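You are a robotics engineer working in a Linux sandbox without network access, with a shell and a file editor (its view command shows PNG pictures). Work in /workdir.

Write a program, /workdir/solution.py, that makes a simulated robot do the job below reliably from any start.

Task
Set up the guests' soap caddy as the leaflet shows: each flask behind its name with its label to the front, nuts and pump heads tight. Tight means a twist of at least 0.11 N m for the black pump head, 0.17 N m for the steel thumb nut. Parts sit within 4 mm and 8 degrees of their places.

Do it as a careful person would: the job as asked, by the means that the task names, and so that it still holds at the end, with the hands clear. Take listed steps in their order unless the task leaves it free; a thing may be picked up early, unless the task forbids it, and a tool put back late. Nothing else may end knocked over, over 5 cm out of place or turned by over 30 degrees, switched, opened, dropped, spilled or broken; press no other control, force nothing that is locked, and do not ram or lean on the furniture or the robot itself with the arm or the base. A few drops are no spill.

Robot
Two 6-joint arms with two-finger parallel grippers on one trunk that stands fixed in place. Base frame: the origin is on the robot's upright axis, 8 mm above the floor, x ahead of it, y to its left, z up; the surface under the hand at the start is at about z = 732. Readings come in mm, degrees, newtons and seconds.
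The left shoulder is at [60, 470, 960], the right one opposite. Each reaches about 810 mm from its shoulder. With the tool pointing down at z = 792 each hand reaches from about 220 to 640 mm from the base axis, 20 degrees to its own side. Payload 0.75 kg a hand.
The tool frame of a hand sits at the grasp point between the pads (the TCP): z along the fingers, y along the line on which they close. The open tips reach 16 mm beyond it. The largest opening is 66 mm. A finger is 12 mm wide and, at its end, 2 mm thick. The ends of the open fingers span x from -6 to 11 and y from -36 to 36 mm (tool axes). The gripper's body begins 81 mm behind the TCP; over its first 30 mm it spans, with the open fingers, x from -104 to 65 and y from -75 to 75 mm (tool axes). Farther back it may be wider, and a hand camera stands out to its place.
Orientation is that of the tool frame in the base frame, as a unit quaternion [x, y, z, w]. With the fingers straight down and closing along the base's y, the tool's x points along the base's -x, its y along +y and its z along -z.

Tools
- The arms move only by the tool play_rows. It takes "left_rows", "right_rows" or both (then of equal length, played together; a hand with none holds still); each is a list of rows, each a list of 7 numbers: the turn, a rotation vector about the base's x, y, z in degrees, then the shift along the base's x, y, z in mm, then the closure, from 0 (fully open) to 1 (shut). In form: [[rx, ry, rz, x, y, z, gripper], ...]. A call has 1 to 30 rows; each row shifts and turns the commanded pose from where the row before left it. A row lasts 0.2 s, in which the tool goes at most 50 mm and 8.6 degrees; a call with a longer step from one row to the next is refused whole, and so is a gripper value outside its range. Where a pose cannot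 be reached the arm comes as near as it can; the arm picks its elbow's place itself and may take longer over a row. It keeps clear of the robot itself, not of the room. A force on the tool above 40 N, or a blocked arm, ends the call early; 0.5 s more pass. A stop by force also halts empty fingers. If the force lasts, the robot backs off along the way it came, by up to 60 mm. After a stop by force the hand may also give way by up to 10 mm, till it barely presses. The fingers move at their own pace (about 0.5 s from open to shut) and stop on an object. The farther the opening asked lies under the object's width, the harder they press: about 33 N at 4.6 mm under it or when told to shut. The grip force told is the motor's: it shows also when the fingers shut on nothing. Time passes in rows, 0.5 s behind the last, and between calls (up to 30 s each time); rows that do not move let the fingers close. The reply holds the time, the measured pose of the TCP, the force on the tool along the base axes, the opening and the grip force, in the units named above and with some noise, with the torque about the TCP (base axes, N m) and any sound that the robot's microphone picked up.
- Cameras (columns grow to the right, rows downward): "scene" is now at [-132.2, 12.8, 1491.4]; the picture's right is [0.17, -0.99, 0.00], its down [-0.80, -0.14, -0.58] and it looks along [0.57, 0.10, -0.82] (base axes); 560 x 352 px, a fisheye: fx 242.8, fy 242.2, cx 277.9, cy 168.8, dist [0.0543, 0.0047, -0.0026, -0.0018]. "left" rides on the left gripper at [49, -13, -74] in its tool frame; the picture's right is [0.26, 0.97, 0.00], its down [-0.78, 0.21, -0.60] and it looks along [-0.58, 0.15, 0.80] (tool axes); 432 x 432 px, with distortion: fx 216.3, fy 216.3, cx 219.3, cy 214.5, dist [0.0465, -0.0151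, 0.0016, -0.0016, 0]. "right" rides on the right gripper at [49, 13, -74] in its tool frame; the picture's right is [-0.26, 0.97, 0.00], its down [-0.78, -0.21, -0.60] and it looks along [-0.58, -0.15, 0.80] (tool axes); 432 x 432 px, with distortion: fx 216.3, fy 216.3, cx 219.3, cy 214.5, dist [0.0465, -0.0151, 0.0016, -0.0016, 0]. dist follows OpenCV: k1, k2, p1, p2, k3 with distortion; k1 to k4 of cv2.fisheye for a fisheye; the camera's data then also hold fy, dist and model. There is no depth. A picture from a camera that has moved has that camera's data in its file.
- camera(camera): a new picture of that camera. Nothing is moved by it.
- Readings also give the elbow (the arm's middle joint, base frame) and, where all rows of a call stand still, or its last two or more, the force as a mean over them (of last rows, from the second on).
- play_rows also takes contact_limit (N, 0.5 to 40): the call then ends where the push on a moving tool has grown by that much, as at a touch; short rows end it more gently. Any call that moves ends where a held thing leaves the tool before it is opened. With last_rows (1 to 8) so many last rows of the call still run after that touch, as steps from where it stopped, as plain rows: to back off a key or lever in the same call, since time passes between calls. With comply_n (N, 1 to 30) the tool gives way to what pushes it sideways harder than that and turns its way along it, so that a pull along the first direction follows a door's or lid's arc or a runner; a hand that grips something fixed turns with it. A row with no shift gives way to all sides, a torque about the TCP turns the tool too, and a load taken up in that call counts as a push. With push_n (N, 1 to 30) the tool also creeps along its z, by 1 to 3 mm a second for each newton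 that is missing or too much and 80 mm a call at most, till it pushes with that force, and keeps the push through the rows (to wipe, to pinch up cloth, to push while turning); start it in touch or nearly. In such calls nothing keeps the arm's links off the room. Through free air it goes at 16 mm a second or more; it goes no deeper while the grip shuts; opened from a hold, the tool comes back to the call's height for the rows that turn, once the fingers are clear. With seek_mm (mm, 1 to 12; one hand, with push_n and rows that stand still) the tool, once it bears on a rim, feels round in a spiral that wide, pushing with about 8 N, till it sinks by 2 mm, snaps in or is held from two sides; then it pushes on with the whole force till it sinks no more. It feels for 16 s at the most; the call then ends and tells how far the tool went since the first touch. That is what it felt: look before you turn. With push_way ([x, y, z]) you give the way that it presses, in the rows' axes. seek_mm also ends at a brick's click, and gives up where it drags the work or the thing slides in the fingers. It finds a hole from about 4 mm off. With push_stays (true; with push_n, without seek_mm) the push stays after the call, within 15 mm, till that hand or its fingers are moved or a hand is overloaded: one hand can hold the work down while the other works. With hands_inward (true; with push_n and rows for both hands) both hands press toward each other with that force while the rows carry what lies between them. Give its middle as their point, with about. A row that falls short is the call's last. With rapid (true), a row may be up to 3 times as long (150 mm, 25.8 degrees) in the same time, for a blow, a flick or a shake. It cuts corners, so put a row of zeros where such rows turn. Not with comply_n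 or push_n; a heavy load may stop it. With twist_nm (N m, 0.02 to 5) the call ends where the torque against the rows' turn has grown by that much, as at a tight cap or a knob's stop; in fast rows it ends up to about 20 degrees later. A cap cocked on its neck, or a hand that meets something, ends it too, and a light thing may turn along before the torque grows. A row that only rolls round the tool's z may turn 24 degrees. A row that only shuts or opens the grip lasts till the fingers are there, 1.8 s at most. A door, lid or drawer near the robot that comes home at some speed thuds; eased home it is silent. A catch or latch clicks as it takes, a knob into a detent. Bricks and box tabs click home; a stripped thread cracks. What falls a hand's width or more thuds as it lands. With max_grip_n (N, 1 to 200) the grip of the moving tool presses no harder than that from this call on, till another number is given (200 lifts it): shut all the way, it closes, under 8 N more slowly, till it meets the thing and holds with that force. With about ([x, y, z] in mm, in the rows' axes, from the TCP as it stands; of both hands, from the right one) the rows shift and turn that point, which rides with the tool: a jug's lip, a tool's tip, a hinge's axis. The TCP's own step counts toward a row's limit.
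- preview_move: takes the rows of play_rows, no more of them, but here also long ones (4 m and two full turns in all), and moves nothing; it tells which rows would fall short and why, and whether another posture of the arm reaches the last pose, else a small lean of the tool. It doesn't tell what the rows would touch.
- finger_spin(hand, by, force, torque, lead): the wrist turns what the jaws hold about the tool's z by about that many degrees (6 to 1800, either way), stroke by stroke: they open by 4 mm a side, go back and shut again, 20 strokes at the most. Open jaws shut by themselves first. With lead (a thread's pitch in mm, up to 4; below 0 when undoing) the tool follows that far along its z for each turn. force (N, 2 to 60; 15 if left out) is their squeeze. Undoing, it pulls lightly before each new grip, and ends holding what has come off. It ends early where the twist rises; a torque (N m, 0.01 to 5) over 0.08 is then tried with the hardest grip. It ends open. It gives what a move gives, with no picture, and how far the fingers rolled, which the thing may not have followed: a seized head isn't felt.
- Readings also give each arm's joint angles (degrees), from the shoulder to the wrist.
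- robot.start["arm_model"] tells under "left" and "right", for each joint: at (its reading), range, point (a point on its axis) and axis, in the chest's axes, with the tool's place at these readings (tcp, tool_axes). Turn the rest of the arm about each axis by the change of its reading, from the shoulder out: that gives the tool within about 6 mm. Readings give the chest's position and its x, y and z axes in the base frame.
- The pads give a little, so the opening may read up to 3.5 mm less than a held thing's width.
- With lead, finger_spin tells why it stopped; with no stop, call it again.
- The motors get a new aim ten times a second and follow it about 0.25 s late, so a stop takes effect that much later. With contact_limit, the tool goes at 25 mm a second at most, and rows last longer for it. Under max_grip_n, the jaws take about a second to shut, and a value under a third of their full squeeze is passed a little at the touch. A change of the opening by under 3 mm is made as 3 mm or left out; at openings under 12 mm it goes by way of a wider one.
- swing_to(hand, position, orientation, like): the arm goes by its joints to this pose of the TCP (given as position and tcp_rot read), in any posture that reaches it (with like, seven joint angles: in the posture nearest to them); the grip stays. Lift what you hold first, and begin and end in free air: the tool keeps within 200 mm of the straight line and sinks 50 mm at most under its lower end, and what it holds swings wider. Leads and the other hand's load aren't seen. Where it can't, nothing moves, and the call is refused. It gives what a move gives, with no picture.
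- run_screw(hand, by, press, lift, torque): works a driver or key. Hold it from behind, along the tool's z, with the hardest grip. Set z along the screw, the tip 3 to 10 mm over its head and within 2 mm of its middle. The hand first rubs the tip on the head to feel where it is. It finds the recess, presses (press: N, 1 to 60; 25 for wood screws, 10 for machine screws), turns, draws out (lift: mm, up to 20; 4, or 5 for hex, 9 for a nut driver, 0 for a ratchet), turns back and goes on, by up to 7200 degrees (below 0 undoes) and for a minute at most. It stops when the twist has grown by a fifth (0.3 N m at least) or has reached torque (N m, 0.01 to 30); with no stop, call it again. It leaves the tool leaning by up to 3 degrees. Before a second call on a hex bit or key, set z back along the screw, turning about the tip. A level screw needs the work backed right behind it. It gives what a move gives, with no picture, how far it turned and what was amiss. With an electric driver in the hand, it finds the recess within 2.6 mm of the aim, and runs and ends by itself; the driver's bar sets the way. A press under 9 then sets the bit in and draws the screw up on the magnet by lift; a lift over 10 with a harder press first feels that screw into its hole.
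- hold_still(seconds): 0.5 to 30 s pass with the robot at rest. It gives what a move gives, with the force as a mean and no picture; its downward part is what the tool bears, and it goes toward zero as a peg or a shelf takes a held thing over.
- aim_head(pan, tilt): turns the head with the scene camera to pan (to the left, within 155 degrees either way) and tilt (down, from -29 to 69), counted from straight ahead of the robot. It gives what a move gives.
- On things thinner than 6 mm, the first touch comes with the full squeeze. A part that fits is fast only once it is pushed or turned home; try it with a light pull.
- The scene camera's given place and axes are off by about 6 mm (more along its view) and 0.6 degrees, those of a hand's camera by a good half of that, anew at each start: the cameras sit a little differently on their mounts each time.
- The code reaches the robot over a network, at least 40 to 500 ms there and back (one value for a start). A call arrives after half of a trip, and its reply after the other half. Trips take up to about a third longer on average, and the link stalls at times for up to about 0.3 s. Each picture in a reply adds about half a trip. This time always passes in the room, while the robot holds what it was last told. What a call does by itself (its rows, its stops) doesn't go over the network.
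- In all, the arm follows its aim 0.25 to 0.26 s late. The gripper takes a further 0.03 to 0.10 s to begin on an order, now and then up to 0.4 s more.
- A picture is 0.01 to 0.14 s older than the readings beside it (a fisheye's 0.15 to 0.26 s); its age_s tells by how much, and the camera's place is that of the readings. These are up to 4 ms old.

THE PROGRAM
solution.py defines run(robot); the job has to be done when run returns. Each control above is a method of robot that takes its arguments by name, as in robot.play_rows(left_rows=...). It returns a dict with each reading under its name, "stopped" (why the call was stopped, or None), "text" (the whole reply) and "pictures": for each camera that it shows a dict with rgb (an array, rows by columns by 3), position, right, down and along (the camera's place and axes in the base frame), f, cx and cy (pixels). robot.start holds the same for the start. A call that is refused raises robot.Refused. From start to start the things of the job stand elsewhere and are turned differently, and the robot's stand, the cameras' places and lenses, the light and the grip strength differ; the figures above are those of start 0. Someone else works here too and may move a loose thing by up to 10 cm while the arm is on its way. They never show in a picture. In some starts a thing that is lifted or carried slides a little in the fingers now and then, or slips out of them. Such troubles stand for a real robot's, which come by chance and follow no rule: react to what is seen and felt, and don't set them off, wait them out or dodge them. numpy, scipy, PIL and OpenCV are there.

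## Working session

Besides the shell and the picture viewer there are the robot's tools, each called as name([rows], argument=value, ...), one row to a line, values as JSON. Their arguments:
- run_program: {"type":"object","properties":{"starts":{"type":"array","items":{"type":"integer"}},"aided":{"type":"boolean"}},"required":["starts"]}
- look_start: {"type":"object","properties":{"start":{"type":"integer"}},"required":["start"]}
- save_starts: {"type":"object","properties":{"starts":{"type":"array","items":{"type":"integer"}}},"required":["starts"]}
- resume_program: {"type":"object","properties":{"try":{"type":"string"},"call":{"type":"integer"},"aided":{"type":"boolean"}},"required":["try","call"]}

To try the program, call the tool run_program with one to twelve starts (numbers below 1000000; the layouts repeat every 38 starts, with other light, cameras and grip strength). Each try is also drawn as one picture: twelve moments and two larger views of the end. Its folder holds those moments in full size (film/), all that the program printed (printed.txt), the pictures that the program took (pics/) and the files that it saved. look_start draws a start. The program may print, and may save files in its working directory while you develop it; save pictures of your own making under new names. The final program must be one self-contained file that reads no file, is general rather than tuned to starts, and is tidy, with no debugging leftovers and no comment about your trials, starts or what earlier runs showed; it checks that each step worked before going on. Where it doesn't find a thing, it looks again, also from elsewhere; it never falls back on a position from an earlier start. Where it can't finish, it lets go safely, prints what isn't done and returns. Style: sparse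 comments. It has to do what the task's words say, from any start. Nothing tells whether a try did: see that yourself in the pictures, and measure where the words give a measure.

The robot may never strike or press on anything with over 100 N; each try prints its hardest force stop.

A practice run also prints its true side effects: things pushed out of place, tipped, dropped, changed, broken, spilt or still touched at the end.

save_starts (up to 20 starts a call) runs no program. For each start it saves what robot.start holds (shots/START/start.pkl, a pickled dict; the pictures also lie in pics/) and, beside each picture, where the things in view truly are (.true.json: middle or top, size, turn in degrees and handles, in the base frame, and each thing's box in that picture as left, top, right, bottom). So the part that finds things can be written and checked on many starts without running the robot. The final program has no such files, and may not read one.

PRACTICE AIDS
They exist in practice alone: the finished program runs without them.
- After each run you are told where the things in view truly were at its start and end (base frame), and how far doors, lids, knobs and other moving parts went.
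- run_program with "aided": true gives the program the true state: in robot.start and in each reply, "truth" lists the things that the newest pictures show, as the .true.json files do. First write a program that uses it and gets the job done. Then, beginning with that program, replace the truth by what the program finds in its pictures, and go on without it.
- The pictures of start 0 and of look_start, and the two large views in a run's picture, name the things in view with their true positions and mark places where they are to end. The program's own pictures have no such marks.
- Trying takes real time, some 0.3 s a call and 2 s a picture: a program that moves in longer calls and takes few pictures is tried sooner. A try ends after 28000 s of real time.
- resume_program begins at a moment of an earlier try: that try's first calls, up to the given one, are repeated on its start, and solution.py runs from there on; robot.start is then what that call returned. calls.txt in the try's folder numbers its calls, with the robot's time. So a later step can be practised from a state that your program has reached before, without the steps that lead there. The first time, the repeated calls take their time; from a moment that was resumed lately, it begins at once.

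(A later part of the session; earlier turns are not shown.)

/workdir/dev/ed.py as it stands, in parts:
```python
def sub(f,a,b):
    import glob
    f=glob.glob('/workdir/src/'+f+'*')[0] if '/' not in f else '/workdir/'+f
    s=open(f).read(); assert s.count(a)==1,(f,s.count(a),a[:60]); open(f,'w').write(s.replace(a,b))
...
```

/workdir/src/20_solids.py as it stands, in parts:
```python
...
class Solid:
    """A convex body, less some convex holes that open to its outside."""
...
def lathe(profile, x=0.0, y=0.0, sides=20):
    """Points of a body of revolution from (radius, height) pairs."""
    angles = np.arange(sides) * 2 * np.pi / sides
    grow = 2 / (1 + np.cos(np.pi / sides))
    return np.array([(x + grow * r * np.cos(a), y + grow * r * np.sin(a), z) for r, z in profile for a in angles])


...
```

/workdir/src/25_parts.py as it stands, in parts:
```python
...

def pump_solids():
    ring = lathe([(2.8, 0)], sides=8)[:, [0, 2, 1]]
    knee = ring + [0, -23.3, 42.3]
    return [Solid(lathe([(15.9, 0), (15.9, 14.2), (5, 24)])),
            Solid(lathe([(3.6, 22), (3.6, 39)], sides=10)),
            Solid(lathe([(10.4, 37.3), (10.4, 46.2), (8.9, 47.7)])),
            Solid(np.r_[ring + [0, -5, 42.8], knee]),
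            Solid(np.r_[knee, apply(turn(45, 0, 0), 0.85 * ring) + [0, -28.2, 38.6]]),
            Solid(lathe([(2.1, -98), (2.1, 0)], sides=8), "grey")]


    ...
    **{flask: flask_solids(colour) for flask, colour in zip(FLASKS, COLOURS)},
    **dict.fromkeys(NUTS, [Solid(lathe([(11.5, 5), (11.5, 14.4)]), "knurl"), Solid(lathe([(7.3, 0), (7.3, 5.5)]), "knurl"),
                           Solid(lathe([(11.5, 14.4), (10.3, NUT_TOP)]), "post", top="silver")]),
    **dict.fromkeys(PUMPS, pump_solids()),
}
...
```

```bash
cd /workdir; cat src/50_arms.py; cat dev/harness.py
```

```text
# ---------------------------------------------------------------- moving an arm

TOUCH = 9  # An upward force in N that the joints' friction does not reach.


class Setback(Exception):
    """A step did not work and has to be tried anew."""


def lead_for(hand, joints, way):
    """How far each joint's command has to lead it, against friction and weight, to move it this way."""
    frames = arm_frames(hand, joints)
    load = (frames[4][:2, 3] + frames[6][:2, 3]) / 2
    friction = vec(0.13, 0.47 + 0.00165 * norm(load - frames[0][:2, 3]), 0.3, 0.15, 0.22, 0.1)
    return friction * (np.sign(way) - vec(0, 1, 1, 0, 0, 0))


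class Arm:
    def __init__(self, rig, hand):
        self.rig, self.world, self.hand = rig, rig.world, hand
        self.lead, self.closure = lead_for(hand, self.joints, 0), 0.0

    @property
    def tool(self):
        return self.world.pose(self.hand)

    @property
    def opening(self):
        return self.rig.readings[self.hand + "_grip_width"]

    @property
    def twist(self):
        return self.rig.readings[self.hand + "_torque"][2]

    @property
    def pressure(self):
        return self.rig.readings[self.hand + "_wrist_force"][2]

    @property
    def joints(self):
        return joints_for(self.hand, self.world.reading[self.hand])

    def play(self, steps, **options):
        rows = [[*map(float, step), self.closure] for step in steps]
        for first in range(0, len(rows), 30):
            stopped = self.rig.call("play_rows", **{self.hand + "_rows": rows[first:first + 30]}, **options)
            if stopped:
                self.lead = np.zeros(6)
                return stopped
        return None

    def open_to(self, opening, **options):
        self.closure = float(np.clip(1 - opening / FULL_OPENING, 0, 1))
        self.play(np.zeros((3, 6)), **options)

    def drive(self, targets, pace=30.0, care=0.9, touching=False, **options):
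        """Moves through joint angles, leading each joint by its friction. Tells why it stopped early."""
        joints, lead, steps = self.joints, self.lead, []

        def advance(start, change, stride):
            step = step_between(*[arm_frames(self.hand, k)[-1] for k in (start, start + change)])
            count = int(max(norm(step[3:]) / stride, norm(step[:3]) / min(8, stride / 2))) + 1
            steps.extend([step / count] * count)

        for target in targets:
            if target[2] < min(JOINT_LOW[2] - 12, joints[2]):
                raise Setback(f"the {self.hand} hand cannot reach so far")
            change = wrap(target - joints)
            slack = (lead_for(self.hand, target, change) - lead) * care * (np.abs(change) > 0.02)
            early = slack * (np.abs(slack).max() > 0.45 and not touching)
            if early.any():
                advance(joints + lead, early, 35)
            advance(joints + lead + early, change + slack - early, pace)
            joints, lead = joints + change, lead + slack
        stopped = self.play(steps + [np.zeros(6)] * 2, **options)
        if not stopped:
            short = wrap(joints - self.joints)
            self.lead = lead + short
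            if not touching:
                moved = ((change - short) * np.sign(change) > 0.05) & (np.abs(change) > 0.02)
                low, high, moving = (lead_for(self.hand, joints, way) for way in (-1, 1, change))
                self.lead = np.where(moved, moving, np.clip(self.lead, low, high))
        return stopped

    def follow(self, path, **options):
        return self.drive([self.world.joints_at(self.hand, tool) for tool in path], **options)

    def miss(self, goal, point):
        """The turn that is missing to the goal, and the shift of a point in the tool's frame."""
        return np.r_[step_between(self.tool, goal)[:3], apply(goal, point) - apply(self.tool, point)]

    def trim(self, goal, point, sink=0.0, **options):
        """A fine move of a point toward the upright through its goal. The shoulder, which sticks most, only ever sinks."""
        weights, joints, step = vec(0.5, 0.5, 2, 3, 3, 0.1 + bool(sink)), self.joints, self.miss(goal, point)
        gain = np.linalg.solve(twists(apply(self.tool, point)), joint_twists(arm_frames(self.hand, joints)))
        solver = np.linalg.pinv(gain * vec(1, bool(sink), 0, 1, 1, 1) * weights[:, None], 1e-4) * weights
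        return self.drive([joints + solver @ np.r_[0.85 * step[:5], -sink]], care=0.8, **options)

    def lower(self, goal, point, entry, until):
        """Sinks a point toward its goal in short steps, each aimed anew. Tells whether it got low enough."""
        heights, waits = [-self.miss(goal, point)[5]], 0
        while len(heights) < 25 and heights[-1] > until:
            steps = 3 if heights[-1] < entry + 4 else 7
            if self.pressure > TOUCH or len(heights) > steps and heights[-1 - steps] - heights[-1] < 2:
                self.lead[1] += 0.3 * (1 if self.pressure > TOUCH else steps)
                break
            aiming = waits < 3 and entry + 1.5 < heights[-1] < entry + 7 and norm(self.miss(goal, point)[2:5]) > 0.9
            stopped = self.trim(goal, point, 0 if aiming else 2.7)
            if stopped:
                raise Setback(stopped)
            if aiming:
                heights, waits = [], waits + 1
            heights.append(-self.miss(goal, point)[5])
            self.rig.tried("step", self.miss(goal, point))
        return heights[-1] <= until

    def seat(self, goal, point):
        """Takes a point that is past the entry down to the bottom, and wiggles it where it sticks."""
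        for k in range(14):
            height = -self.miss(goal, point)[5]
            if height < 5:
                self.follow([raised(goal, -2)], pace=6, care=0.7, touching=True)
                return
            if self.pressure > TOUCH:
                self.trim(shift(apply(spin(137.5 * k), (3, 0, 0))) @ goal, point, touching=True)
            else:
                self.follow([raised(goal, max(height - 8, 2))], pace=6, care=0.7)
            self.rig.tried("step", np.r_[self.miss(goal, point), self.pressure])
        self.relax()

    def relax(self):
        """Stops pressing."""
        joints = self.joints
        lead = np.clip(self.lead, lead_for(self.hand, joints, -1), lead_for(self.hand, joints, 1))
        lead = (lead + lead_for(self.hand, joints, 0)) / 2
        step, self.lead = step_between(*[arm_frames(self.hand, joints + k)[-1] for k in (self.lead, lead)]), lead
        self.play([step / 3] * 3)

    def settle(self, goal, point, within, tries=4):
        """Brings a point of the tool's frame over its place at the goal."""
        for _ in range(tries):
            miss = self.miss(goal, point)
            if norm(miss[3:]) > 3 or norm(miss[:2]) > 1.2:
                stopped = self.follow([goal], care=0.85)
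            elif norm(miss[2:5]) > within:
                stopped = self.trim(goal, point)
            else:
                return
            if stopped:
                raise Setback(stopped)
            if self.pressure > TOUCH:
                goal = raised(goal, max(2 - self.miss(goal, point)[5], 0))
                self.follow([goal], care=0.85)


GOOD_FIT = 0.38


def support(match):
    return (match.score - GOOD_FIT) * match.length ** 0.5


def fits(name, match):
    """Whether a match shows the thing; None if it is out of view. A nut's lower edges fade into its shadow."""
    return bool(match.score > GOOD_FIT - 0.08 * (name in NUTS)) if match.length > 20 else None


def play_of(name):
    """A nut is too light to swing between the pads, and too small for a picture to tell its tilt."""
    return np.repeat([0.3 if name in NUTS else 1, 1], 3)


def park_pose(hand):
    return shift(270, 410 * SIDE[hand], 1090) @ DOWNWARD


def other(hand):
    return HANDS[hand == "left"]


class Rig:
    """The robot, its latest readings and what is known of the world."""

    def __init__(self, robot):
        self.robot, self.world, self.readings, self.mounts = robot, World(), {}, dict(CAMERA_MOUNT)
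        self.note(robot.start)
        self.arms = {hand: Arm(self, hand) for hand in HANDS}

    def note(self, readings):
        self.readings = readings
        for hand in HANDS:
            turned = Rotation.from_quat(readings[hand + "_tcp_rot"]).as_rotvec(degrees=True)
            self.world.read(hand, shift(readings[hand + "_position"]) @ turn(turned))

    def call(self, control, **arguments):
        self.note(getattr(self.robot, control)(**arguments))
        return self.readings["stopped"]

    def snap(self, camera):
        return Picture(camera, self.robot.camera(camera=camera)["pictures"][camera], self.readings)

    def load(self, hand):
        return next(iter(self.world.children(hand)), None)

    def travel(self, hand, goal):
        world, arm, partner, load = self.world, self.arms[hand], self.arms[other(hand)], self.load(hand)
        if norm(step_between(arm.tool, goal)) < 12:
            return
        room = Room(world, [load], [arm_points(partner.hand, partner.tool, partner.opening)])
        bulk = Bulk(arm.opening, apply(world.local[load], CORNERS[load]) if load else None)
        way = route(world, room, bulk, hand, goal)
        if way is None:
            raise Setback(f"no clear way for the {hand} hand")
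        stopped = arm.drive(way, pace=25 if load else 35)
        if stopped:
            raise Setback(stopped)

    def park(self, *hands):
        for hand in hands:
            if norm(step_between(self.arms[hand].tool, park_pose(hand))) > 40:
                self.travel(hand, park_pose(hand))

    def vantages(self, hand, points, subject=None):
        """Poses of a free hand from which its camera sees the points, with costs and directions of view."""
        world, partner, middle = self.world, self.arms[other(hand)], np.mean(points, axis=0)
        room = Room(world, more=[arm_points(partner.hand, raised(partner.tool, k), FULL_OPENING) for k in (0, -50)])
        bulk, bodies = bulk_for(FULL_OPENING), self.bodies(hand, subject)[bool(subject):]
        for turned, lean, distance in itertools.product(range(-120, 121, 20), (0, 20, 35, 50, 62), (130, 170, 220, 280, 360)):
            bearing = heading(middle - SHOULDER[hand]) + turned
            tool = shift(middle) @ spin(bearing) @ turn(0, -lean, 0) @ DOWNWARD @ shift(0.2 * distance - 32, 0, -distance)
            cost = world.strain(hand, tool)
            if cost < 1.5 and room.gaps(bulk, tool).min() > 30 and abs(backed(tool, HAND_LENGTH)[1, 3]) < 640:
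                eye = apply(tool, CAMERA_MOUNT[hand][:3, 3])
                hidden = cast(bodies, eye, unit(points - eye))[0] < norm(points - eye, axis=1) - 10
                cost += 4 * hidden.mean() + distance / 120 + abs(lean - 45) / 50 + (turned / 90) ** 2
                yield cost, hand, tool, unit(middle - eye)

    def bodies(self, camera, *first):
        names = sorted(self.world.things(), key=lambda name: name not in first)
        bodies = [(SHAPES[name], self.world.pose(name)) for name in names] + [(PLATFORM, np.eye(4))]
        for hand, arm in self.arms.items():
            if hand != camera:
                frames = arm_frames(hand, joints_for(hand, arm.tool))
                bodies += finger_bodies(arm.tool, arm.opening) + [(HAND, arm.tool), (LINK, frames[1]), (LINK, frames[2])]
        return bodies

    def picture(self, camera):
        picture = self.snap(camera)
        if camera in HANDS:
            self.align(picture)
            picture.cover(finger_bodies(self.world.pose(camera), self.arms[camera].opening), 3)
        else:
            self.world.place("scene camera", picture.pose, (0.6, 0.6, 0.6, 5, 5, 8))
        return picture

    def align(self, picture):
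        if picture.camera in HANDS:
            self.world.read(picture.camera, picture.given_pose @ inverse(self.mounts[picture.camera]))
        picture.pose = self.world.pose(picture.camera + " camera")

    def recalled(self, pictures):
        """Goes through earlier pictures, with the arms in the filter put where they were for each."""
        latest = self.readings
        for picture in pictures:
            self.note(picture.readings)
            self.align(picture)
            yield picture
        self.note(latest)

    def gauge_camera(self, hand):
        """Finds a hand camera's place on its mount from the fingers in its picture."""
        world, name = self.world, hand + " camera"
        picture = self.snap(hand)
        self.mounts[hand] = world.local[name] = inverse(world.reading[hand]) @ picture.given_pose
        picture.pose, tool = world.pose(name), world.pose(hand)
        match = Match(picture, finger_bodies(tool, self.arms[hand].opening), tool, world.doubt(hand, name, tool), 2)
        if match.score > 0.3:
            world.correct(world.relative_gain(hand, name, tool), match.information, match.evidence)
        return match.score > 0.3

    def match(self, picture, name, *borne):
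        camera, pose = picture.camera + " camera", self.world.pose(name)
        picture.pose, doubt = self.world.pose(camera), self.world.doubt(name, camera, pose)
        return Match(picture, self.bodies(picture.camera, name, *borne), pose, doubt, 1 + len(borne))

    def accept(self, picture, name, match, weight=1):
        camera = picture.camera + " camera"
        gain = self.world.relative_gain(name, camera, self.world.pose(name))
        self.world.correct(gain, weight * match.information, weight * match.evidence)
        picture.pose = self.world.pose(camera)

    def match_leniently(self, picture, name, *borne):
        """Allows for a slip or a nudge if that makes a thing fit much better."""
        world, match = self.world, self.match(picture, name, *borne)
        if match.length > 20 and match.score < 0.6 and world.parent[name] in ("table", "rest", *HANDS):
            covariance = world.covariance.copy()
            slip = (2, 7, 1, 2, 0.3, 1.5) if name in ("dish", "plate") else vec(2, 9, 2, 5, 0.3, 6) * play_of(name)
            world.loosen(name, slip if world.parent[name] in HANDS else (0, 0, 4, 7, 7, 0))
            second = self.match(picture, name, *borne)
            if second.score > max(match.score + 0.15, 0.45) and second.length > 0.7 * match.length:
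                return second
            world.covariance = covariance
        return match

    def fit(self, picture, name, lenient=True):
        """Corrects a thing's pose by the picture."""
        match = (self.match_leniently if lenient else self.match)(picture, name)
        if fits(name, match):
            self.accept(picture, name, match)
            if name in FLASKS:
                self.world.note_label(name, label_signs(picture, self.bodies(picture.camera, name), name))
        return match

    def look(self, camera, names):
        """Takes a picture, finds the caddy as a whole, since any touch may drag it, and then fits each thing."""
        picture, matches = self.picture(camera), {}
        if "caddy" in self.world.local:
            whole = matches["whole"] = self.match_leniently(picture, *self.world.family("caddy"))
            if fits("caddy", whole):
                self.accept(picture, "caddy", whole, 0.05)
        return picture, matches | {name: self.fit(picture, name, lenient=name != "caddy") for name in names}
from core import *
import core, traceback, re
START=int((re.findall(r'start(\d+)',os.getcwd()) or [0])[0])
class DevJob(Job):
    n=0; calls=0; truth=None
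    drops=(); fuse=None
    def put(self,name,hand,holder,local):
        k=next((k for k in self.drops if k in name),None)
        if k and name not in getattr(self,'dropped',()):
            self.drops=list(self.drops); self.drops.remove(k); self.dropped=[*getattr(self,'dropped',()),name]
            self.fuse=int(np.random.default_rng(self.calls+START).integers(3,20))
        try: super().put(name,hand,holder,local)
        finally: self.fuse=None
    def call(self,control,**k):
        if self.fuse is not None and control=='play_rows':
            h=next(h for h in HANDS if h+'_rows' in k); rows=k[h+'_rows']
            if not self.load(h): self.fuse=None
            elif len(rows)>self.fuse or len(rows)<30:
                rows=[list(r) for r in rows[:self.fuse+2]]; self.fuse=None
                for r in rows[-2:]: r[6]=1-(self.arms[h].opening+10)/66
                self.call(control,**{h+'_rows':rows}); print('!! DROP',self.load(h),'from',round(self.world.pose(self.load(h),'table')[2,3]))
                self.call(control,**{h+'_rows':[[0.]*6+[1.]]*4}); return 'injected drop'
            else: self.fuse-=len(rows)
        self.calls+=1
        super().call(control,**k); r=self.readings
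        if r.get('truth'): self.truth=r['truth']
        pickle.dump((self.calls,control,k,{a:b for a,b in r.items() if a not in('pictures','text')},{h:self.world.pose(h) for h in HANDS}),open('calls.pkl','ab'))
        if r['stopped'] and 'torque grew' not in r['stopped'] or extra(r): print('!! [%d]'%self.calls,control,r['stopped'],extra(r))
        return r['stopped']
    def snap(self,camera):
        self.calls+=1; r=self.robot.camera(camera=camera); self.last=r['pictures'][camera]
        if r.get('truth'): self.truth=r['truth']
        return Picture(camera,self.last,self.readings)
    def save(self,pic,marks=(),tag=''):
        w=self.world; d=dict(self.last)
        pickle.dump(dict(n=self.n,tag=f'[{self.calls}] {pic.camera} {tag}',hand=pic.camera,pic=d,pose=pic.pose,free=np.packbits(pic.free>.5),truth=self.truth,poses={k:w.pose(k) for k in w.local},
            reply={k:v for k,v in pic.readings.items() if k not in('pictures','truth','text')},marks=list(marks)),open('shots.pkl','ab'))
        self.n+=1
    looking=False
    def picture(self,camera):
        p=super().picture(camera)
        if not self.looking: print(f'#{self.n} [{self.calls}] {camera} plain'); self.save(p)
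        return p
    def err(self,k):
        c=[tpose(t) for t in self.truth or [] if KIND.get(t['name'],'?') in k]
        return f' e{min((step_between(p,self.world.pose(k)) for p in c),key=lambda e:norm(e[3:]))[2:]}' if c else ''
    def look(self,camera,names):
        self.looking=True
        try: pic,M=super().look(camera,names)
        finally: self.looking=False
        out=[f'{k[:6]} {m.score:.2f}/{m.length:.0f}/{m.surprise:.1f}'+(self.err(k) if k in('caddy',names[-1]) else '') for k,m in M.items() if m.length or k==names[-1]]
        print(f'#{self.n} [{self.calls}] {camera}',' | '.join(out))
        self.save(pic,[(m.outline.pixels,m.agreement) for m in M.values() if m.length],names[-1] if names else '')
        return pic,M
    def trace(self,tag,name,holder,local):
        w=self.world; h=w.parent[name]; r=self.readings
        print(f'  [{self.calls}] {tag} {name}',step_between(local,w.pose(name,holder)),*([r[h+'_wrist_force'],r[h+'_grip_width']] if h in HANDS else []))
    def checkpoint(self,tag=''):
        pickle.dump((self.world.__dict__,{h:(a.lead,a.closure) for h,a in self.arms.items()},{k:v for k,v in self.__dict__.items() if k not in('robot','world','arms','readings','last')}),open(f'state_{self.calls}.pkl','wb'))
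        print('** CHECKPOINT',self.calls,'t',self.readings['time'],'cpu',round(time.process_time()),tag,flush=True)
    def restore(self,run,call):
        W,A,D=pickle.load(open(rundir(run)+f'/state_{call}.pkl','rb')); self.world.__dict__.update(W); self.__dict__.update(D); self.n=0
        for h,(l,c) in A.items(): self.arms[h].lead,self.arms[h].closure=l,c
    def planned(self,name,m):
        g=m.grip; print(f'== [{self.calls}] {name} {g.hand} lean {g.lean} w{g.handling.width} to {m.holder} cost {m.cost:.1f}',m.local[:3,3],round(yaw_of(m.local)),m.final,flush=True)
    def stroked(self,name,task,h,angle,firmly,turned,stopped,twist):
        r=self.readings; w=self.world; T=self.truth or []; C=[t['yaw'] for t in T if ('bottle caddy' if name in NUTS else task.holder.split()[0]) in t['name']]
        y=[int(wrap(c-t["yaw"])) for t in T for c in C if kind(name) in t["name"] and norm(t["centre"]-w.pose(name)[:3,3])<35]
        print(f'  [{self.calls}] stroke {name} {h[0]}{self.grips[h].lean} w{r[h+"_grip_width"]} {"FIRM"*bool(firmly)} {turned:.0f}/{angle:.0f} sum {self.turned[task.title]:.0f} {"STOP"*bool(stopped)} Tz {twist:.2f} g{r[h+"_grip_force"]:.0f} y{y} F',np.round(r[h+'_wrist_force']),'pad',apply(inverse(w.pose(name))@w.pose(h),PAD))
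    def tried(self,name,score):
        if name=='step': return print('   step',score[2:])
        self.scores=getattr(self,'scores',[])+[round(float(score),2)]
    def choose(self,pictures,name,holder,*a):
        self.scores=[]; r=super().choose(pictures,name,holder,*a)
        print('   choose',name,holder,self.scores,r,*([self.world.pose(name)[:3,3],self.err(name)] if r else [])); return r
    stop=None
    def finished(self,task):
        self.checkpoint('done '+task.title)
        if DevJob.stop and len(self.done)>=DevJob.stop: raise StopIteration
    def recover(self):
        self.checkpoint('recover'); super().recover(); self.unsure=False; self.checkpoint('recovered')
def verdict(T):
    C=[tpose(t) for t in T if 'bottle caddy' in t['name']]; out=[]
    want={'dish':[(0,-31.1,17)],'teal':[(-62,ROW,81)],'pink':[(0,ROW,81)],'orange':[(62,ROW,81)],'lock':[(0,ROW,134)],'nut':[(x,ROW,145) for x in POSTS],'pump':[(x,ROW-7,113) for x in SLOTS]}
    for t in T if C else []:
        for k,W in want.items():
            if k in t['name']:
                e=min((apply(inverse(C[0]),t['centre'])-w for w in W),key=norm); y=wrap(t['yaw']-yaw_of(C[0]),180 if k in('dish','lock') else 1 if k=='nut' else 360)
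                out.append(k[:2]+('' if norm(e)<3 and abs(e[2])<1.6 and abs(y)<5 else f'{e}/{y:.0f}'))
    return ' '.join(out)
def devrun(robot,sec=7000,resume=None,stop=None):
    out=sys.stdout; sys.stdout=open('log.txt','w',buffering=1)
    watchdog(sec); job=DevJob(robot)
    if resume: job.restore(*resume)
    else: job.begin(); job.drops=eval(open('/workdir/dev/drops.txt').read()).get(START,())
    DevJob.stop=stop
    try: job.work()
    except StopIteration: pass
    except BaseException as e: print('!! CRASH',traceback.format_exc()); job.checkpoint('crash')
    job.finish(); job.checkpoint('end'); job.snap('scene'); sys.stdout=out
    L=open('log.txt').read().split('\n'); n=0
    O=[]
    for l in L:
        if l.startswith('** '): n=l.split()[2]
        if l.startswith(('Setback','!!')+(() if stop else ('Not done','The caddy'))):
            t=f'{n} '+l.replace('Setback at the ','').replace('play_rows ','').replace('pump head on the ','P ')[:90]
            if not O or re.sub(r'\d','',t)[:50]!=re.sub(r'\d','',O[-1])[:50]: O.append(t)
    print(*O[:7],*O[7:][-1:],sep='\n')
    print('pecks',sum('lowered' in l for l in L),'moves',sum(l.startswith('==') for l in L),'cpu',round(time.process_time()),verdict([t for t in job.truth or [] if not stop or 'bottle caddy' in t['name'] or any(KIND.get(t['name'],'?') in k for k in job.done.values())]))
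```

```bash
cd /workdir/dev; cat nutv.py; echo ----; cat t11.py; echo ----; cat t13.py; echo ----; cat ed.py; echo ----; cat core.py; echo ---; cat off.py; echo ---; cat t_drop.py; echo ---; cat t_plan3.py; cat mkdev.sh; cat build.py
```

```text
def variant(v):
    top=Solid(lathe([(11.5, 14.4), (10.3, NUT_TOP)]), "post", top="silver"); bore=Solid(lathe([(2.6,-0.1),(2.6,2)],sides=12))
    if v=='0': return SHAPES[NUTS[0]]
    z={'A':6.3,'B':6.3,'C':5.6,'D':6.3}[v]; k='silver' if v=='B' else 'knurl'; r=11.8 if v=='D' else 11.5
    if v=='D': top=Solid(lathe([(r, 14.4), (10.5, NUT_TOP)]), "post", top="silver")
    return [Solid(lathe([(r,z),(r,14.4)]),k),Solid(lathe([(7.3,0),(7.3,4)]),'knurl',top='silver'),Solid(lathe([(7.3,3.9),(r,z)]),'knurl' if v!='B' else 'post',top='steel'),top,bore]
for k in NUTS: SHAPES[k]=variant(sys.argv[1])
----
from off import *
def closeups(run,call,name,n=4):
    j=Off(run,call); w=j.world; P=[]
    for s in j.S[:n]:
        j.cur=s; j.note(s['reply']); P.append(j.look(s['hand'],[k for k in('caddy','stand') if k in w.local])[0])
    return j,P
def rec(run,k=0):
    L=open(rundir(run)+'/log.txt').read().split('\n'); I=[i for i,l in enumerate(L) if 'DROP' in l and 'nut' in l]
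    return int(next(l for l in L[I[k]:] if 'recovered' in l).split()[2]),' '.join(L[I[k]].split()[2:4])
if sys.argv[1:]: exec(open('nutv.py').read())
CASES=[('063_start422',0),('063_start414',0),('063_start414',1),('063_start416',0),('063_start416',1),('063_start421',0)]
if __name__=='__main__':
  ims=[]
  for run,k in CASES:
    call,name=rec(run,k); j,P=closeups(run,call,name); w=j.world; base=shift(*apply(w.local[name],(0,0,10))[:2],0); st=w.state(); R=[]
    for a in TUMBLED_NUT:
        w.restore(st); w.place(name,base@a,np.zeros(6),'table'); w.loosen(name,(0,0,12,4,4,.1)); j.weigh(P,name); l=w.local[name]
        w.restore(st); w.place(name,l,np.zeros(6),'table'); w.loosen(name,(0,0,12,4,4,.1)); R.append((j.weigh(P,name),w.state()))
    print(run,k,np.round([r[0]*100 for r in R])); w.restore(max(R,key=lambda r:r[0])[1])
    for p in list(j.recalled(P))[:0] or j.recalled(P):
        m=j.match(p,name)
        if m.length: ims.append(draw(p,[(m.outline.pixels,m.agreement)],(200,200),m.outline.pixels,text=f'{run[-3:]} {m.score:.2f}'))
  montage(ims,8)
----
from core import *
exec(open('nutv.py').read()); R={}
for k,run,n,p,s in pickle.load(open('nuts.pkl','rb')):
    pic=Picture(s['hand'],s['pic'],None); pic.free=np.unpackbits(s['free']).reshape(pic.free.shape).astype(np.float32); pic.pose=s['pose']
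    B=[(SHAPES[n],p)]+[(SHAPES[a],q) for a,q in s['poses'].items() if a in SHAPES and a!=n]
    d={'table':(0,0,0,2,2,.1),'own':(.5,.5,0,1.5,1.5,2),'side':(.3,.3,0,.4,.4,2),'stud':(.2,.2,0,.5,.5,2)}[k]
    m=Match(pic,B,p,np.diag(np.square(d)))
    if m.length>20: e=m.pose[:3,3]-p[:3,3]; R.setdefault(k,[]).append((m.score,e[2],norm(e[:2])))
print(sys.argv[1],*[f'{k} {np.mean(v,0)[0]:.2f}/{np.min(v,0)[0]:.2f} z {np.mean(v,0)[1]:.1f}+-{np.std(v,0)[1]:.1f} xy {np.mean(v,0)[2]:.1f}/{np.max(v,0)[2]:.1f} |' for k,v in sorted(R.items())])
----
def sub(f,a,b):
    import glob
    f=glob.glob('/workdir/src/'+f+'*')[0] if '/' not in f else '/workdir/'+f
    s=open(f).read(); assert s.count(a)==1,(f,s.count(a),a[:60]); open(f,'w').write(s.replace(a,b))
def swap(f,a,b,new):
    """replace from a up to (not including) b"""
    import glob
    f=glob.glob('/workdir/src/'+f+'*')[0] if '/' not in f else '/workdir/'+f
    s=open(f).read(); i=s.index(a); j=s.index(b,i+1) if b else len(s); open(f,'w').write(s[:i]+new+s[j:])
----
import glob,sys,os
os.environ.setdefault('OPENBLAS_NUM_THREADS','1')
sys.path.insert(0,'/workdir/dev')
import pickle,time,json
from lib0 import loadshots,scatter,watchdog,extra
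for _f in sorted(glob.glob('/workdir/src/*.py')):
    exec(compile(open(_f).read(),_f,'exec'))
np.set_printoptions(suppress=True,linewidth=200,precision=1)
cv2.setNumThreads(1)
def rundir(k): return sorted(glob.glob(f'/workdir/runs/{k}*'))[-1]
def draw(pic,marks=(),size=(432,432),roi=None,gam=0.6,text=''):
    im=(255*(pic.rgb[...,::-1]/255.)**gam).astype(np.uint8).copy()
    m=(pic.free<.5); im[m,0]=np.minimum(im[m,0].astype(int)+25,255)
    H,W=im.shape[:2]; x0,y0,x1,y1=0,0,W,H
    if roi is not None:
        lo,hi=roi.min(0),roi.max(0); c=(lo+hi)/2; asp=size[0]/size[1]; w=min(max(hi[0]-lo[0]+16,(hi[1]-lo[1]+16)*asp),W,H*asp); h=w/asp
        x0=int(np.clip(c[0]-w/2,0,W-w)); y0=int(np.clip(c[1]-h/2,0,H-h)); x1=x0+int(w); y1=y0+int(h)
    sc=np.array(size)/[x1-x0,y1-y0]
    im=cv2.resize(im[y0:y1,x0:x1],size,interpolation=cv2.INTER_CUBIC)
    for px,good in marks:
        for p,g in zip(px,good):
            q=((p-[x0,y0]+.5)*sc-.5)
            cv2.circle(im,(int(q[0]*8),int(q[1]*8)),8 if sc[0]>2.2 else 3,(0,255,0) if g>.3 else (0,0,255),-1,cv2.LINE_AA,3)
    if not pic.fisheye: im=im[::-1,::-1].copy()
    for i,t in enumerate(text.split('\n')):
        cv2.putText(im,t,(3,14+15*i),0,.45,(0,0,0),3); cv2.putText(im,t,(3,14+15*i),0,.45,(0,255,255),1)
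    return im
def montage(ims,nc,fn='/workdir/pics/m.png'):
    ims=list(ims)
    while len(ims)%nc: ims.append(ims[0]*0)
    cv2.imwrite(fn,np.vstack([np.hstack(ims[i:i+nc]) for i in range(0,len(ims),nc)]))
KIND={'black bottle caddy':'caddy','steel drip dish':'dish','silver lock plate':'plate','grey plate rest':'rest','grey drying stand':'stand','teal shampoo flask':'teal flask','pink conditioner flask':'pink flask','orange shower gel flask':'orange flask','steel thumb nut':'nut','black pump head':'pump'}
def tpose(t):
    p=shift(*t['centre'])@spin(t['yaw'])
    return p@shift(0,7,25) if 'pump' in t['name'] else p@shift(0,0,-t['size'][2]/2)
def true_poses(T):
    out={}; n={'nut':list(NUTS),'pump':list(PUMPS)}
    for t in T:
        k=KIND.get(t['name'])
        if k: out[n[k].pop(0) if k in n else k]=tpose(t)
    return out
---
from core import *
def state(run,call=None):
    d=rundir(run); call=call or min(int(f.split('_')[-1][:-4]) for f in glob.glob(d+'/state_*.pkl') if int(f.split('_')[-1][:-4])>20)
    W,A,D=pickle.load(open(d+f'/state_{call}.pkl','rb')); w=World(); w.__dict__.update(W); return w
def why(w,name,n=12,hand=None):
    room=Room(w,[name]); out=[]
    for c,g in ways_to_hold(name):
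        if hand and g.hand!=hand: continue
        t=w.pose(name)@g.tool; J=[w.joints_at(g.hand,a) for a in (t,raised(t,28),backed(t,56))]
        m=min(np.minimum(j-JOINT_LOW,JOINT_HIGH-j).min() for j in J); gaps=np.min([room.gaps(bulk_for(g.handling.opening),a) for a in (t,raised(t,25),backed(t,28))],axis=0)
        out.append((-min(m,3)-min(gaps.min(),3),g.hand,g.lean,g.tool[:3,3],J[0],m,gaps.min(),gaps.argmin()))
    for o in sorted(out,key=lambda k:k[0])[:n]: print(*o[1:5],'margin %.0f gap %.0f piece %d'%o[5:])
class Off(Job):
    def __init__(self,run,call=None):
        d=rundir(run); self.dir=d; cs=sorted(int(f.split('_')[-1][:-4]) for f in glob.glob(d+'/state_*.pkl')); call=call or cs[0]
        self.S=[s for s in loadshots(d+'/shots.pkl') if int(s['tag'][1:].split(']')[0])>call]
        class R: start=self.S[0]['reply']
        super().__init__(R); W,A,D=pickle.load(open(d+f'/state_{call}.pkl','rb')); self.world.__dict__.update(W); self.__dict__.update(D); self.scores=[]; self.txt=[]
    def snap(self,camera): return Picture(camera,self.cur['pic'],self.readings)
    def pics(self,S):
        out=[]
        for s in S: self.cur=s; self.note(s['reply']); out.append(self.picture(s['hand']))
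        self.T={t['name']+str(np.round(np.array(t['centre'])/20)):t for s in S for t in s['truth'] or []}.values()
        return out
    def tour_pics(self):
        i=next(k for k,s in enumerate(self.S) if s['hand']=='scene'); j=next((k for k,s in enumerate(self.S) if k>i and (s['tag'].split()[2:] or s['hand']=='scene')),None)
        return self.pics(self.S[i:j])
    def tried(self,name,v): self.scores.append((v,self.world.pose(name)[:3,3]))
    def search(self,pics,name):
        self.scores=[]; ok=super().search(pics,name); w=self.world
        if not self.scores: return ok
        v,p=max(self.scores,key=lambda k:k[0]); o=[k for k,q in self.scores if norm(p-q)>25]
        c=[tpose(t) for t in self.T if KIND.get(t['name'],'?') in name]; e=min([norm(k[:3,3]-p) for k in c],default=0)
        self.txt.append(f'{name[:2] if name in FLASKS else kind(name)[:2]} {v*100:.0f}'+(f'/{max(o)*100:.0f}' if o else '')+('' if ok else ' NO')+(f' e{e:.0f}' if e>14 else '')); return ok
---
from off import *
j=Off(sys.argv[1],int(sys.argv[2])); name=sys.argv[3]; j.world.forget(name); P=j.tour_pics(); t0=time.time(); j.search(P,name); w=j.world
print([round(float(v),2) for v,_ in j.scores],f'{time.time()-t0:.0f}s'); p=w.pose(name,'table'); print(p[:3,3],rotvec_of(spin(-yaw_of(p))@p),yaw_of(p))
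print([(t['centre'],t['size'],t['yaw']) for t in j.T if KIND.get(t['name'],'?') in name])
---
from t_plan2 import *
part=sys.argv[2]
for s in eval(sys.argv[1]):
    t0=time.time(); w=mkworld(s); rng=np.random.default_rng(s)
    for i,k in enumerate(NUTS if part=='nut' else FLASKS[s%3:][:1]):
        if k not in w.local: continue
        att=TUMBLED_NUT[1+i] if part=='nut' else LYING['flask'][s%4]; room=Room(w,[k]); tree=cKDTree(room.points); p=w.local[k][:3,3]
        for _ in range(100):
            l=shift(p+np.r_[rng.normal(size=2)*30,0])@spin(rng.uniform(0,360))@att
            if tree.query(apply(w.pose('table')@l,POINTS[k]))[0].min()>5: break
        w.place(k,l,np.ones(6),'table')
    print(s,' | '.join(simulate(w,[part],True)),f'{time.time()-t0:.0f}s',flush=True)
#!/bin/bash
# mkdev.sh [resume-tuple]
cat > /workdir/solution.py <<EOT
import sys; sys.path.insert(0,'/workdir/dev')
from harness import *
def run(robot): devrun(robot,${2:-7000},${1:-None},${3:-None})
EOT
import glob,re,sys
parts=[open(f).read().strip('\n') for f in sorted(glob.glob('/workdir/src/*.py'))]
text='\n\n\n'.join(parts)+'\n'
text=re.sub(r'(?m)^ *self\.(rig\.)?(trace|planned|stroked|tried|finished)\(.*\n','',text)
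out=sys.argv[1] if len(sys.argv)>1 else '/workdir/solution.py'
compile(text,out,'exec'); open(out,'w').write(text); print(out,len(text.splitlines()),'lines; longest',max(map(len,text.splitlines())))
```

```bash
cd /workdir/dev; cat > nutv.py <<'E'
def variant(v):
    top=Solid(lathe([(11.5, 14.4), (10.3, NUT_TOP)]), "post", top="silver"); bore=Solid(lathe([(2.6,-0.1),(2.6,2)],sides=12))
    if v=='0': return SHAPES[NUTS[0]]
    if v=='E': return [Solid(lathe([(11.5, 5), (11.5, 14.4)]), "knurl",top='silver'), Solid(lathe([(7.3, 0), (7.3, 5.5)]), "knurl",top='silver'),top,bore]
    if v=='F': return [Solid(lathe([(11.5, 5), (11.5, 14.4)]), "knurl",top='steel'), Solid(lathe([(7.3, 0), (7.3, 5.5)]), "knurl",top='silver'),top,bore]
    z={'A':6.3,'B':6.3,'C':5.6,'D':6.3}[v]; k='silver' if v=='B' else 'knurl'; r=11.8 if v=='D' else 11.5
    if v=='D': top=Solid(lathe([(r, 14.4), (10.5, NUT_TOP)]), "post", top="silver")
    return [Solid(lathe([(r,z),(r,14.4)]),k),Solid(lathe([(7.3,0),(7.3,4)]),'knurl',top='silver'),Solid(lathe([(7.3,3.9),(r,z)]),'knurl' if v!='B' else 'post',top='steel'),top,bore]
for k in NUTS: SHAPES[k]=variant(sys.argv[1])
E
(for v in 0 E; do timeout 280 python3 t13.py $v; timeout 250 python3 t11.py $v; done > /tmp/a.txt 2>&1 &  for v in F B; do timeout 280 python3 t13.py $v; timeout 250 python3 t11.py $v; done > /tmp/b.txt 2>&1; wait); cat /tmp/a.txt /tmp/b.txt | cut -c1-250
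```

```text
0 own 0.70/0.51 z 0.6+-1.3 xy 0.4/4.2 | side 0.43/0.14 z 0.0+-1.0 xy 0.2/0.5 | stud 0.59/0.20 z 0.0+-1.2 xy 0.3/1.2 | table 0.53/0.37 z 0.0+-0.0 xy 0.1/1.1 |
063_start422 0 [  8.  -0.  -4. -11.  -8. -11.  -4.  -1.  -1.   0.]
063_start414 0 [15. 10.  5.  8.  5.  4. -4. -2. -6.  7.]
063_start414 1 [ 1.  3.  3.  3.  8.  8. -5.  1. -3. 13.]
063_start416 0 [ 2.  7. -2. -8.  1.  1. -8. -3.  2. -1.]
063_start416 1 [ 3.  7. -5. -4.  2.  2. -5. -9. -4. -4.]
063_start421 0 [ 10.   3. -13.  -6.  -4.  -7.  -7.  -4.  -3.  -7.]
E own 0.70/0.51 z 0.6+-1.3 xy 0.4/4.2 | side 0.43/0.14 z 0.0+-1.0 xy 0.2/0.5 | stud 0.59/0.20 z 0.0+-1.2 xy 0.3/1.3 | table 0.53/0.37 z 0.0+-0.0 xy 0.1/1.1 |
063_start422 0 [  9.  -3.  -4. -13. -10. -12.  -6.  -9.  -9.  -9.]
063_start414 0 [15.  1.  2.  4. -4. -1. -5. -3. -7.  0.]
063_start414 1 [-1. -4.  0.  0.  8.  8. -5.  1. -0. 15.]
063_start416 0 [ 1. 13.  0. -7. -6. -4. -1. -1. -1. -5.]
063_start416 1 [ 5. 14. -7. -8. -1. -0. -5. -3. -5. -4.]
063_start421 0 [ 11.  -1.  -8.  -8.  -9.  -7.  -7.  -4.  -4. -12.]
F own 0.70/0.51 z 0.6+-1.3 xy 0.4/4.2 | side 0.43/0.14 z 0.0+-1.0 xy 0.2/0.5 | stud 0.59/0.20 z 0.0+-1.2 xy 0.3/1.2 | table 0.53/0.37 z 0.0+-0.0 xy 0.1/1.1 |
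063_start422 0 [  8.  -7.  -3. -12. -11.  -5.  -5. -11.  -9.  -9.]
063_start414 0 [15. -2.  4.  4. -3. -9. -6. -7. -8. -3.]
063_start414 1 [ 0. -7. 14. -7.  9.  9. -5.  0. -4. 14.]
063_start416 0 [  2.  13.  -2. -11.  -3.   0.  -9.  -3.  -3.  -6.]
063_start416 1 [  3.  12.  -6. -13.  -4.   1.  -5.  -6.  -6.  -6.]
063_start421 0 [ 10.  -7.  -8.  -8.  -9.  -7.  -7.  -6.  -5. -14.]
B own 0.59/0.33 z 1.0+-1.3 xy 1.0/6.2 | side 0.43/0.21 z -1.3+-2.1 xy 0.3/0.6 | stud 0.57/0.27 z 0.1+-1.3 xy 0.4/1.3 | table 0.58/0.41 z 0.0+-0.0 xy 0.4/3.0 |
063_start422 0 [ 13.   9.  -8.  -8. -12.  -6.  -7. -10. -10.  -9.]
063_start414 0 [20.  8. -3. -8. -6. -5. -5. -3. -6. -3.]
063_start414 1 [ 3. -1. 12. -1.  8.  8. -0.  3. 12. 12.]
063_start416 0 [ 2. 16. -7. -6. -8. -4. -3. -3. -3. -5.]
063_start416 1 [  1.  17.  -6. -13.  -9.  -9.  -9.  -1.  -7.  -6.]
063_start421 0 [ 18.  12.  -7.  -7. -12.  -6.  -5.  -9.  -8. -13.]
```

```bash
cd /workdir/dev; cat > e4.py <<'E'
from ed import *
sub('25','''    **dict.fromkeys(NUTS, [Solid(lathe([(11.5, 5), (11.5, 14.4)]), "knurl"), Solid(lathe([(7.3, 0), (7.3, 5.5)]), "knurl"),
                           Solid(lathe([(11.5, 14.4), (10.3, NUT_TOP)]), "post", top="silver")]),
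''','''    **dict.fromkeys(NUTS, nut_solids()),
''')
sub('25','''def pump_solids():''','''def nut_solids():
    return [Solid(lathe([(11.5, 5), (11.5, 14.4)]), "knurl", top="silver"),
            Solid(lathe([(7.3, 0), (7.3, 5.5)]), "knurl", top="silver"),
            Solid(lathe([(11.5, 14.4), (10.3, NUT_TOP)]), "post", top="silver"),
            Solid(lathe([(2.6, -0.1), (2.6, 2)], sides=12))]


def pump_solids():''')
E
python3 e4.py; cd ../runs; for r in 063_start402 063_start414 063_start416 063_start421 063_start422; do echo $r; grep -E "choose .* nut table|DROP .* nut|CHECKPOINT.*recover" $r/log.txt | cut -c1-260 | head -14; done
```

```text
063_start402
** CHECKPOINT 7 t 11.7 cpu 1 recover
   choose first nut table [0.34, 0.3, 0.34, 0.3] True [ 335.  -152.2  739.4]  e[-110.     4.    -5.2   -4.6]
   choose second nut table [0.3, 0.3] True [276.5 -93.3 739.4]  e[20.6  4.5 -5.3 -4.6]
** CHECKPOINT 32 t 56.6 cpu 61 recovered
** CHECKPOINT 84 t 189.3 cpu 66 recover
** CHECKPOINT 110 t 239.2 cpu 70 recovered
** CHECKPOINT 135 t 303.0 cpu 74 recover
** CHECKPOINT 163 t 355.6 cpu 80 recovered
!! DROP second nut from 239
** CHECKPOINT 361 t 675.5 cpu 93 recover
   choose second nut table [0.14, 0.01, -0.18, -0.07, 0.03, 0.04, -0.04, -0.05, 0.06, -0.18, -0.08, -0.17, -0.2, -0.15, 0.0, -0.15, -0.15, -0.13, -0.08, -0.17, 0.0, 0.06, 0.02, -0.07, -0.1, 0.06, 0.03, 0.02, 0.06, -0.05, 0.11] True [ 504.4 -136.1  740.5]  e[-1
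** CHECKPOINT 389 t 729.4 cpu 102 recovered
   choose second nut table [0.1, 0.0, -0.2, -0.13, -0.07, -0.04, -0.04, 0.02, 0.03, -0.13, 0.13, 0.07, -0.12, -0.04, -0.02, 0.03, -0.06, 0.03, 0.01, -0.08, 0.0, 0.04, 0.04, -0.01, -0.03, -0.08, -0.08, -0.06, 0.04, -0.06, 0.12, 0.11] True [334.7 149.2 740.5]  e
** CHECKPOINT 407 t 783.6 cpu 106 recover
063_start414
** CHECKPOINT 7 t 11.2 cpu 1 recover
   choose first nut table [0.35, 0.33, 0.35, 0.33] True [ 351.  -293.7  728.3]  e[ 5.5  3.  -1.7 -4.7]
   choose second nut table [0.34, 0.33] True [ 447.5 -140.6  728.4]  e[39.7  4.5 -2.6 -4.6]
** CHECKPOINT 32 t 52.0 cpu 62 recovered
!! DROP second nut from 126
** CHECKPOINT 273 t 454.9 cpu 83 recover
   choose second nut table [0.32, 0.27, 0.14, 0.04, -0.01, -0.02, 0.08, 0.08, 0.17, 0.13, 0.32] True [320.2  56.9 731. ]  e[-66.5   7.2  -1.1  -2. ]
** CHECKPOINT 301 t 501.9 cpu 90 recovered
   choose second nut table [0.15, 0.1, 0.04, 0.02, 0.02, 0.01, -0.02, -0.02, -0.06, 0.06, 0.15, 0.1] True [320.6  57.  731.2]  e[-67.3   7.6  -1.   -1.8]
!! DROP first nut from 126
** CHECKPOINT 472 t 899.4 cpu 103 recover
   choose first nut table [0.16, 0.19, -0.02, 0.03, 0.0, 0.07, 0.07, 0.05, 0.11, 0.12, 0.2, 0.16] True [ 333.8 -182.8  747.4]  e[-0.   8.8 -6.8  9.4]
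** CHECKPOINT 500 t 947.3 cpu 111 recovered
   choose first nut table [-0.01, 0.0, 0.03, -0.01, 0.07, 0.08, -0.05, 0.0, -0.02, 0.12, -0.01, -0.15, -0.24, -0.23, 0.02, 0.01, -0.03, -0.02, -0.14, -0.14, 0.13, 0.08] True [ 324.5 -171.2  742.9]  e[-69.6  -0.5   4.8   4.9]
063_start416
** CHECKPOINT 7 t 12.2 cpu 1 recover
   choose first nut table [0.34, 0.36, 0.36, 0.34] True [ 457.3 -219.   734. ]  e[18.9 70.3 48.  -2. ]
   choose second nut table [0.34, 0.34] True [ 387.9 -270.9  734.1]  e[18.4  0.9 -3.9 -1.9]
** CHECKPOINT 32 t 54.0 cpu 59 recovered
** CHECKPOINT 35 t 91.8 cpu 60 recover
** CHECKPOINT 61 t 136.6 cpu 68 recovered
** CHECKPOINT 70 t 155.0 cpu 69 recover
** CHECKPOINT 98 t 200.1 cpu 73 recovered
** CHECKPOINT 112 t 226.4 cpu 75 recover
** CHECKPOINT 140 t 273.5 cpu 84 recovered
** CHECKPOINT 348 t 606.0 cpu 100 recover
** CHECKPOINT 376 t 653.4 cpu 112 recovered
!! DROP first nut from 62
** CHECKPOINT 431 t 744.0 cpu 119 recover
063_start421
** CHECKPOINT 7 t 13.2 cpu 1 recover
   choose first nut table [0.33, 0.34, 0.34, 0.33] True [419.4 -48.5 728.8]  e[82.1  2.4  8.5 -4.2]
   choose second nut table [0.33, 0.33] True [325.6 -66.8 728.6]  e[44.4  1.6  7.2 -4.4]
** CHECKPOINT 32 t 55.1 cpu 61 recovered
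** CHECKPOINT 98 t 211.8 cpu 67 recover
** CHECKPOINT 126 t 257.7 cpu 84 recovered
!! DROP first nut from 243
** CHECKPOINT 326 t 580.9 cpu 99 recover
   choose first nut table [0.32, 0.16, 0.04, 0.0, -0.03, -0.04, -0.03, -0.04, 0.06, 0.05, 0.31] True [399.8  41.7 729.6]  e[51.3  1.8  7.7 -3.4]
** CHECKPOINT 354 t 628.9 cpu 105 recovered
   choose first nut table [0.11, 0.03, -0.09, -0.02, -0.06, -0.06, -0.07, -0.04, -0.04, -0.07, 0.1] True [399.3  41.5 729.6]  e[38.8  1.3  7.5 -3.4]
!! DROP second nut from 167
** CHECKPOINT 529 t 1050.3 cpu 118 recover
** CHECKPOINT 557 t 1100.8 cpu 121 recovered
063_start422
** CHECKPOINT 7 t 11.2 cpu 1 recover
   choose first nut table [0.32, 0.34, 0.34, 0.32] True [ 416.6 -328.1  741.2]  e[100.8   3.6   1.9  -2.8]
   choose second nut table [0.32, 0.32] True [ 306.9 -216.   740.9]  e[135.7   2.9   1.   -3.1]
** CHECKPOINT 32 t 53.5 cpu 59 recovered
** CHECKPOINT 45 t 103.6 cpu 60 recover
** CHECKPOINT 73 t 150.3 cpu 69 recovered
** CHECKPOINT 143 t 288.7 cpu 76 recover
** CHECKPOINT 171 t 336.6 cpu 92 recovered
** CHECKPOINT 312 t 569.2 cpu 103 recover
** CHECKPOINT 340 t 618.8 cpu 116 recovered
** CHECKPOINT 355 t 663.2 cpu 119 recover
** CHECKPOINT 383 t 710.7 cpu 131 recovered
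!! DROP second nut from 60
** CHECKPOINT 439 t 805.4 cpu 136 recover
```

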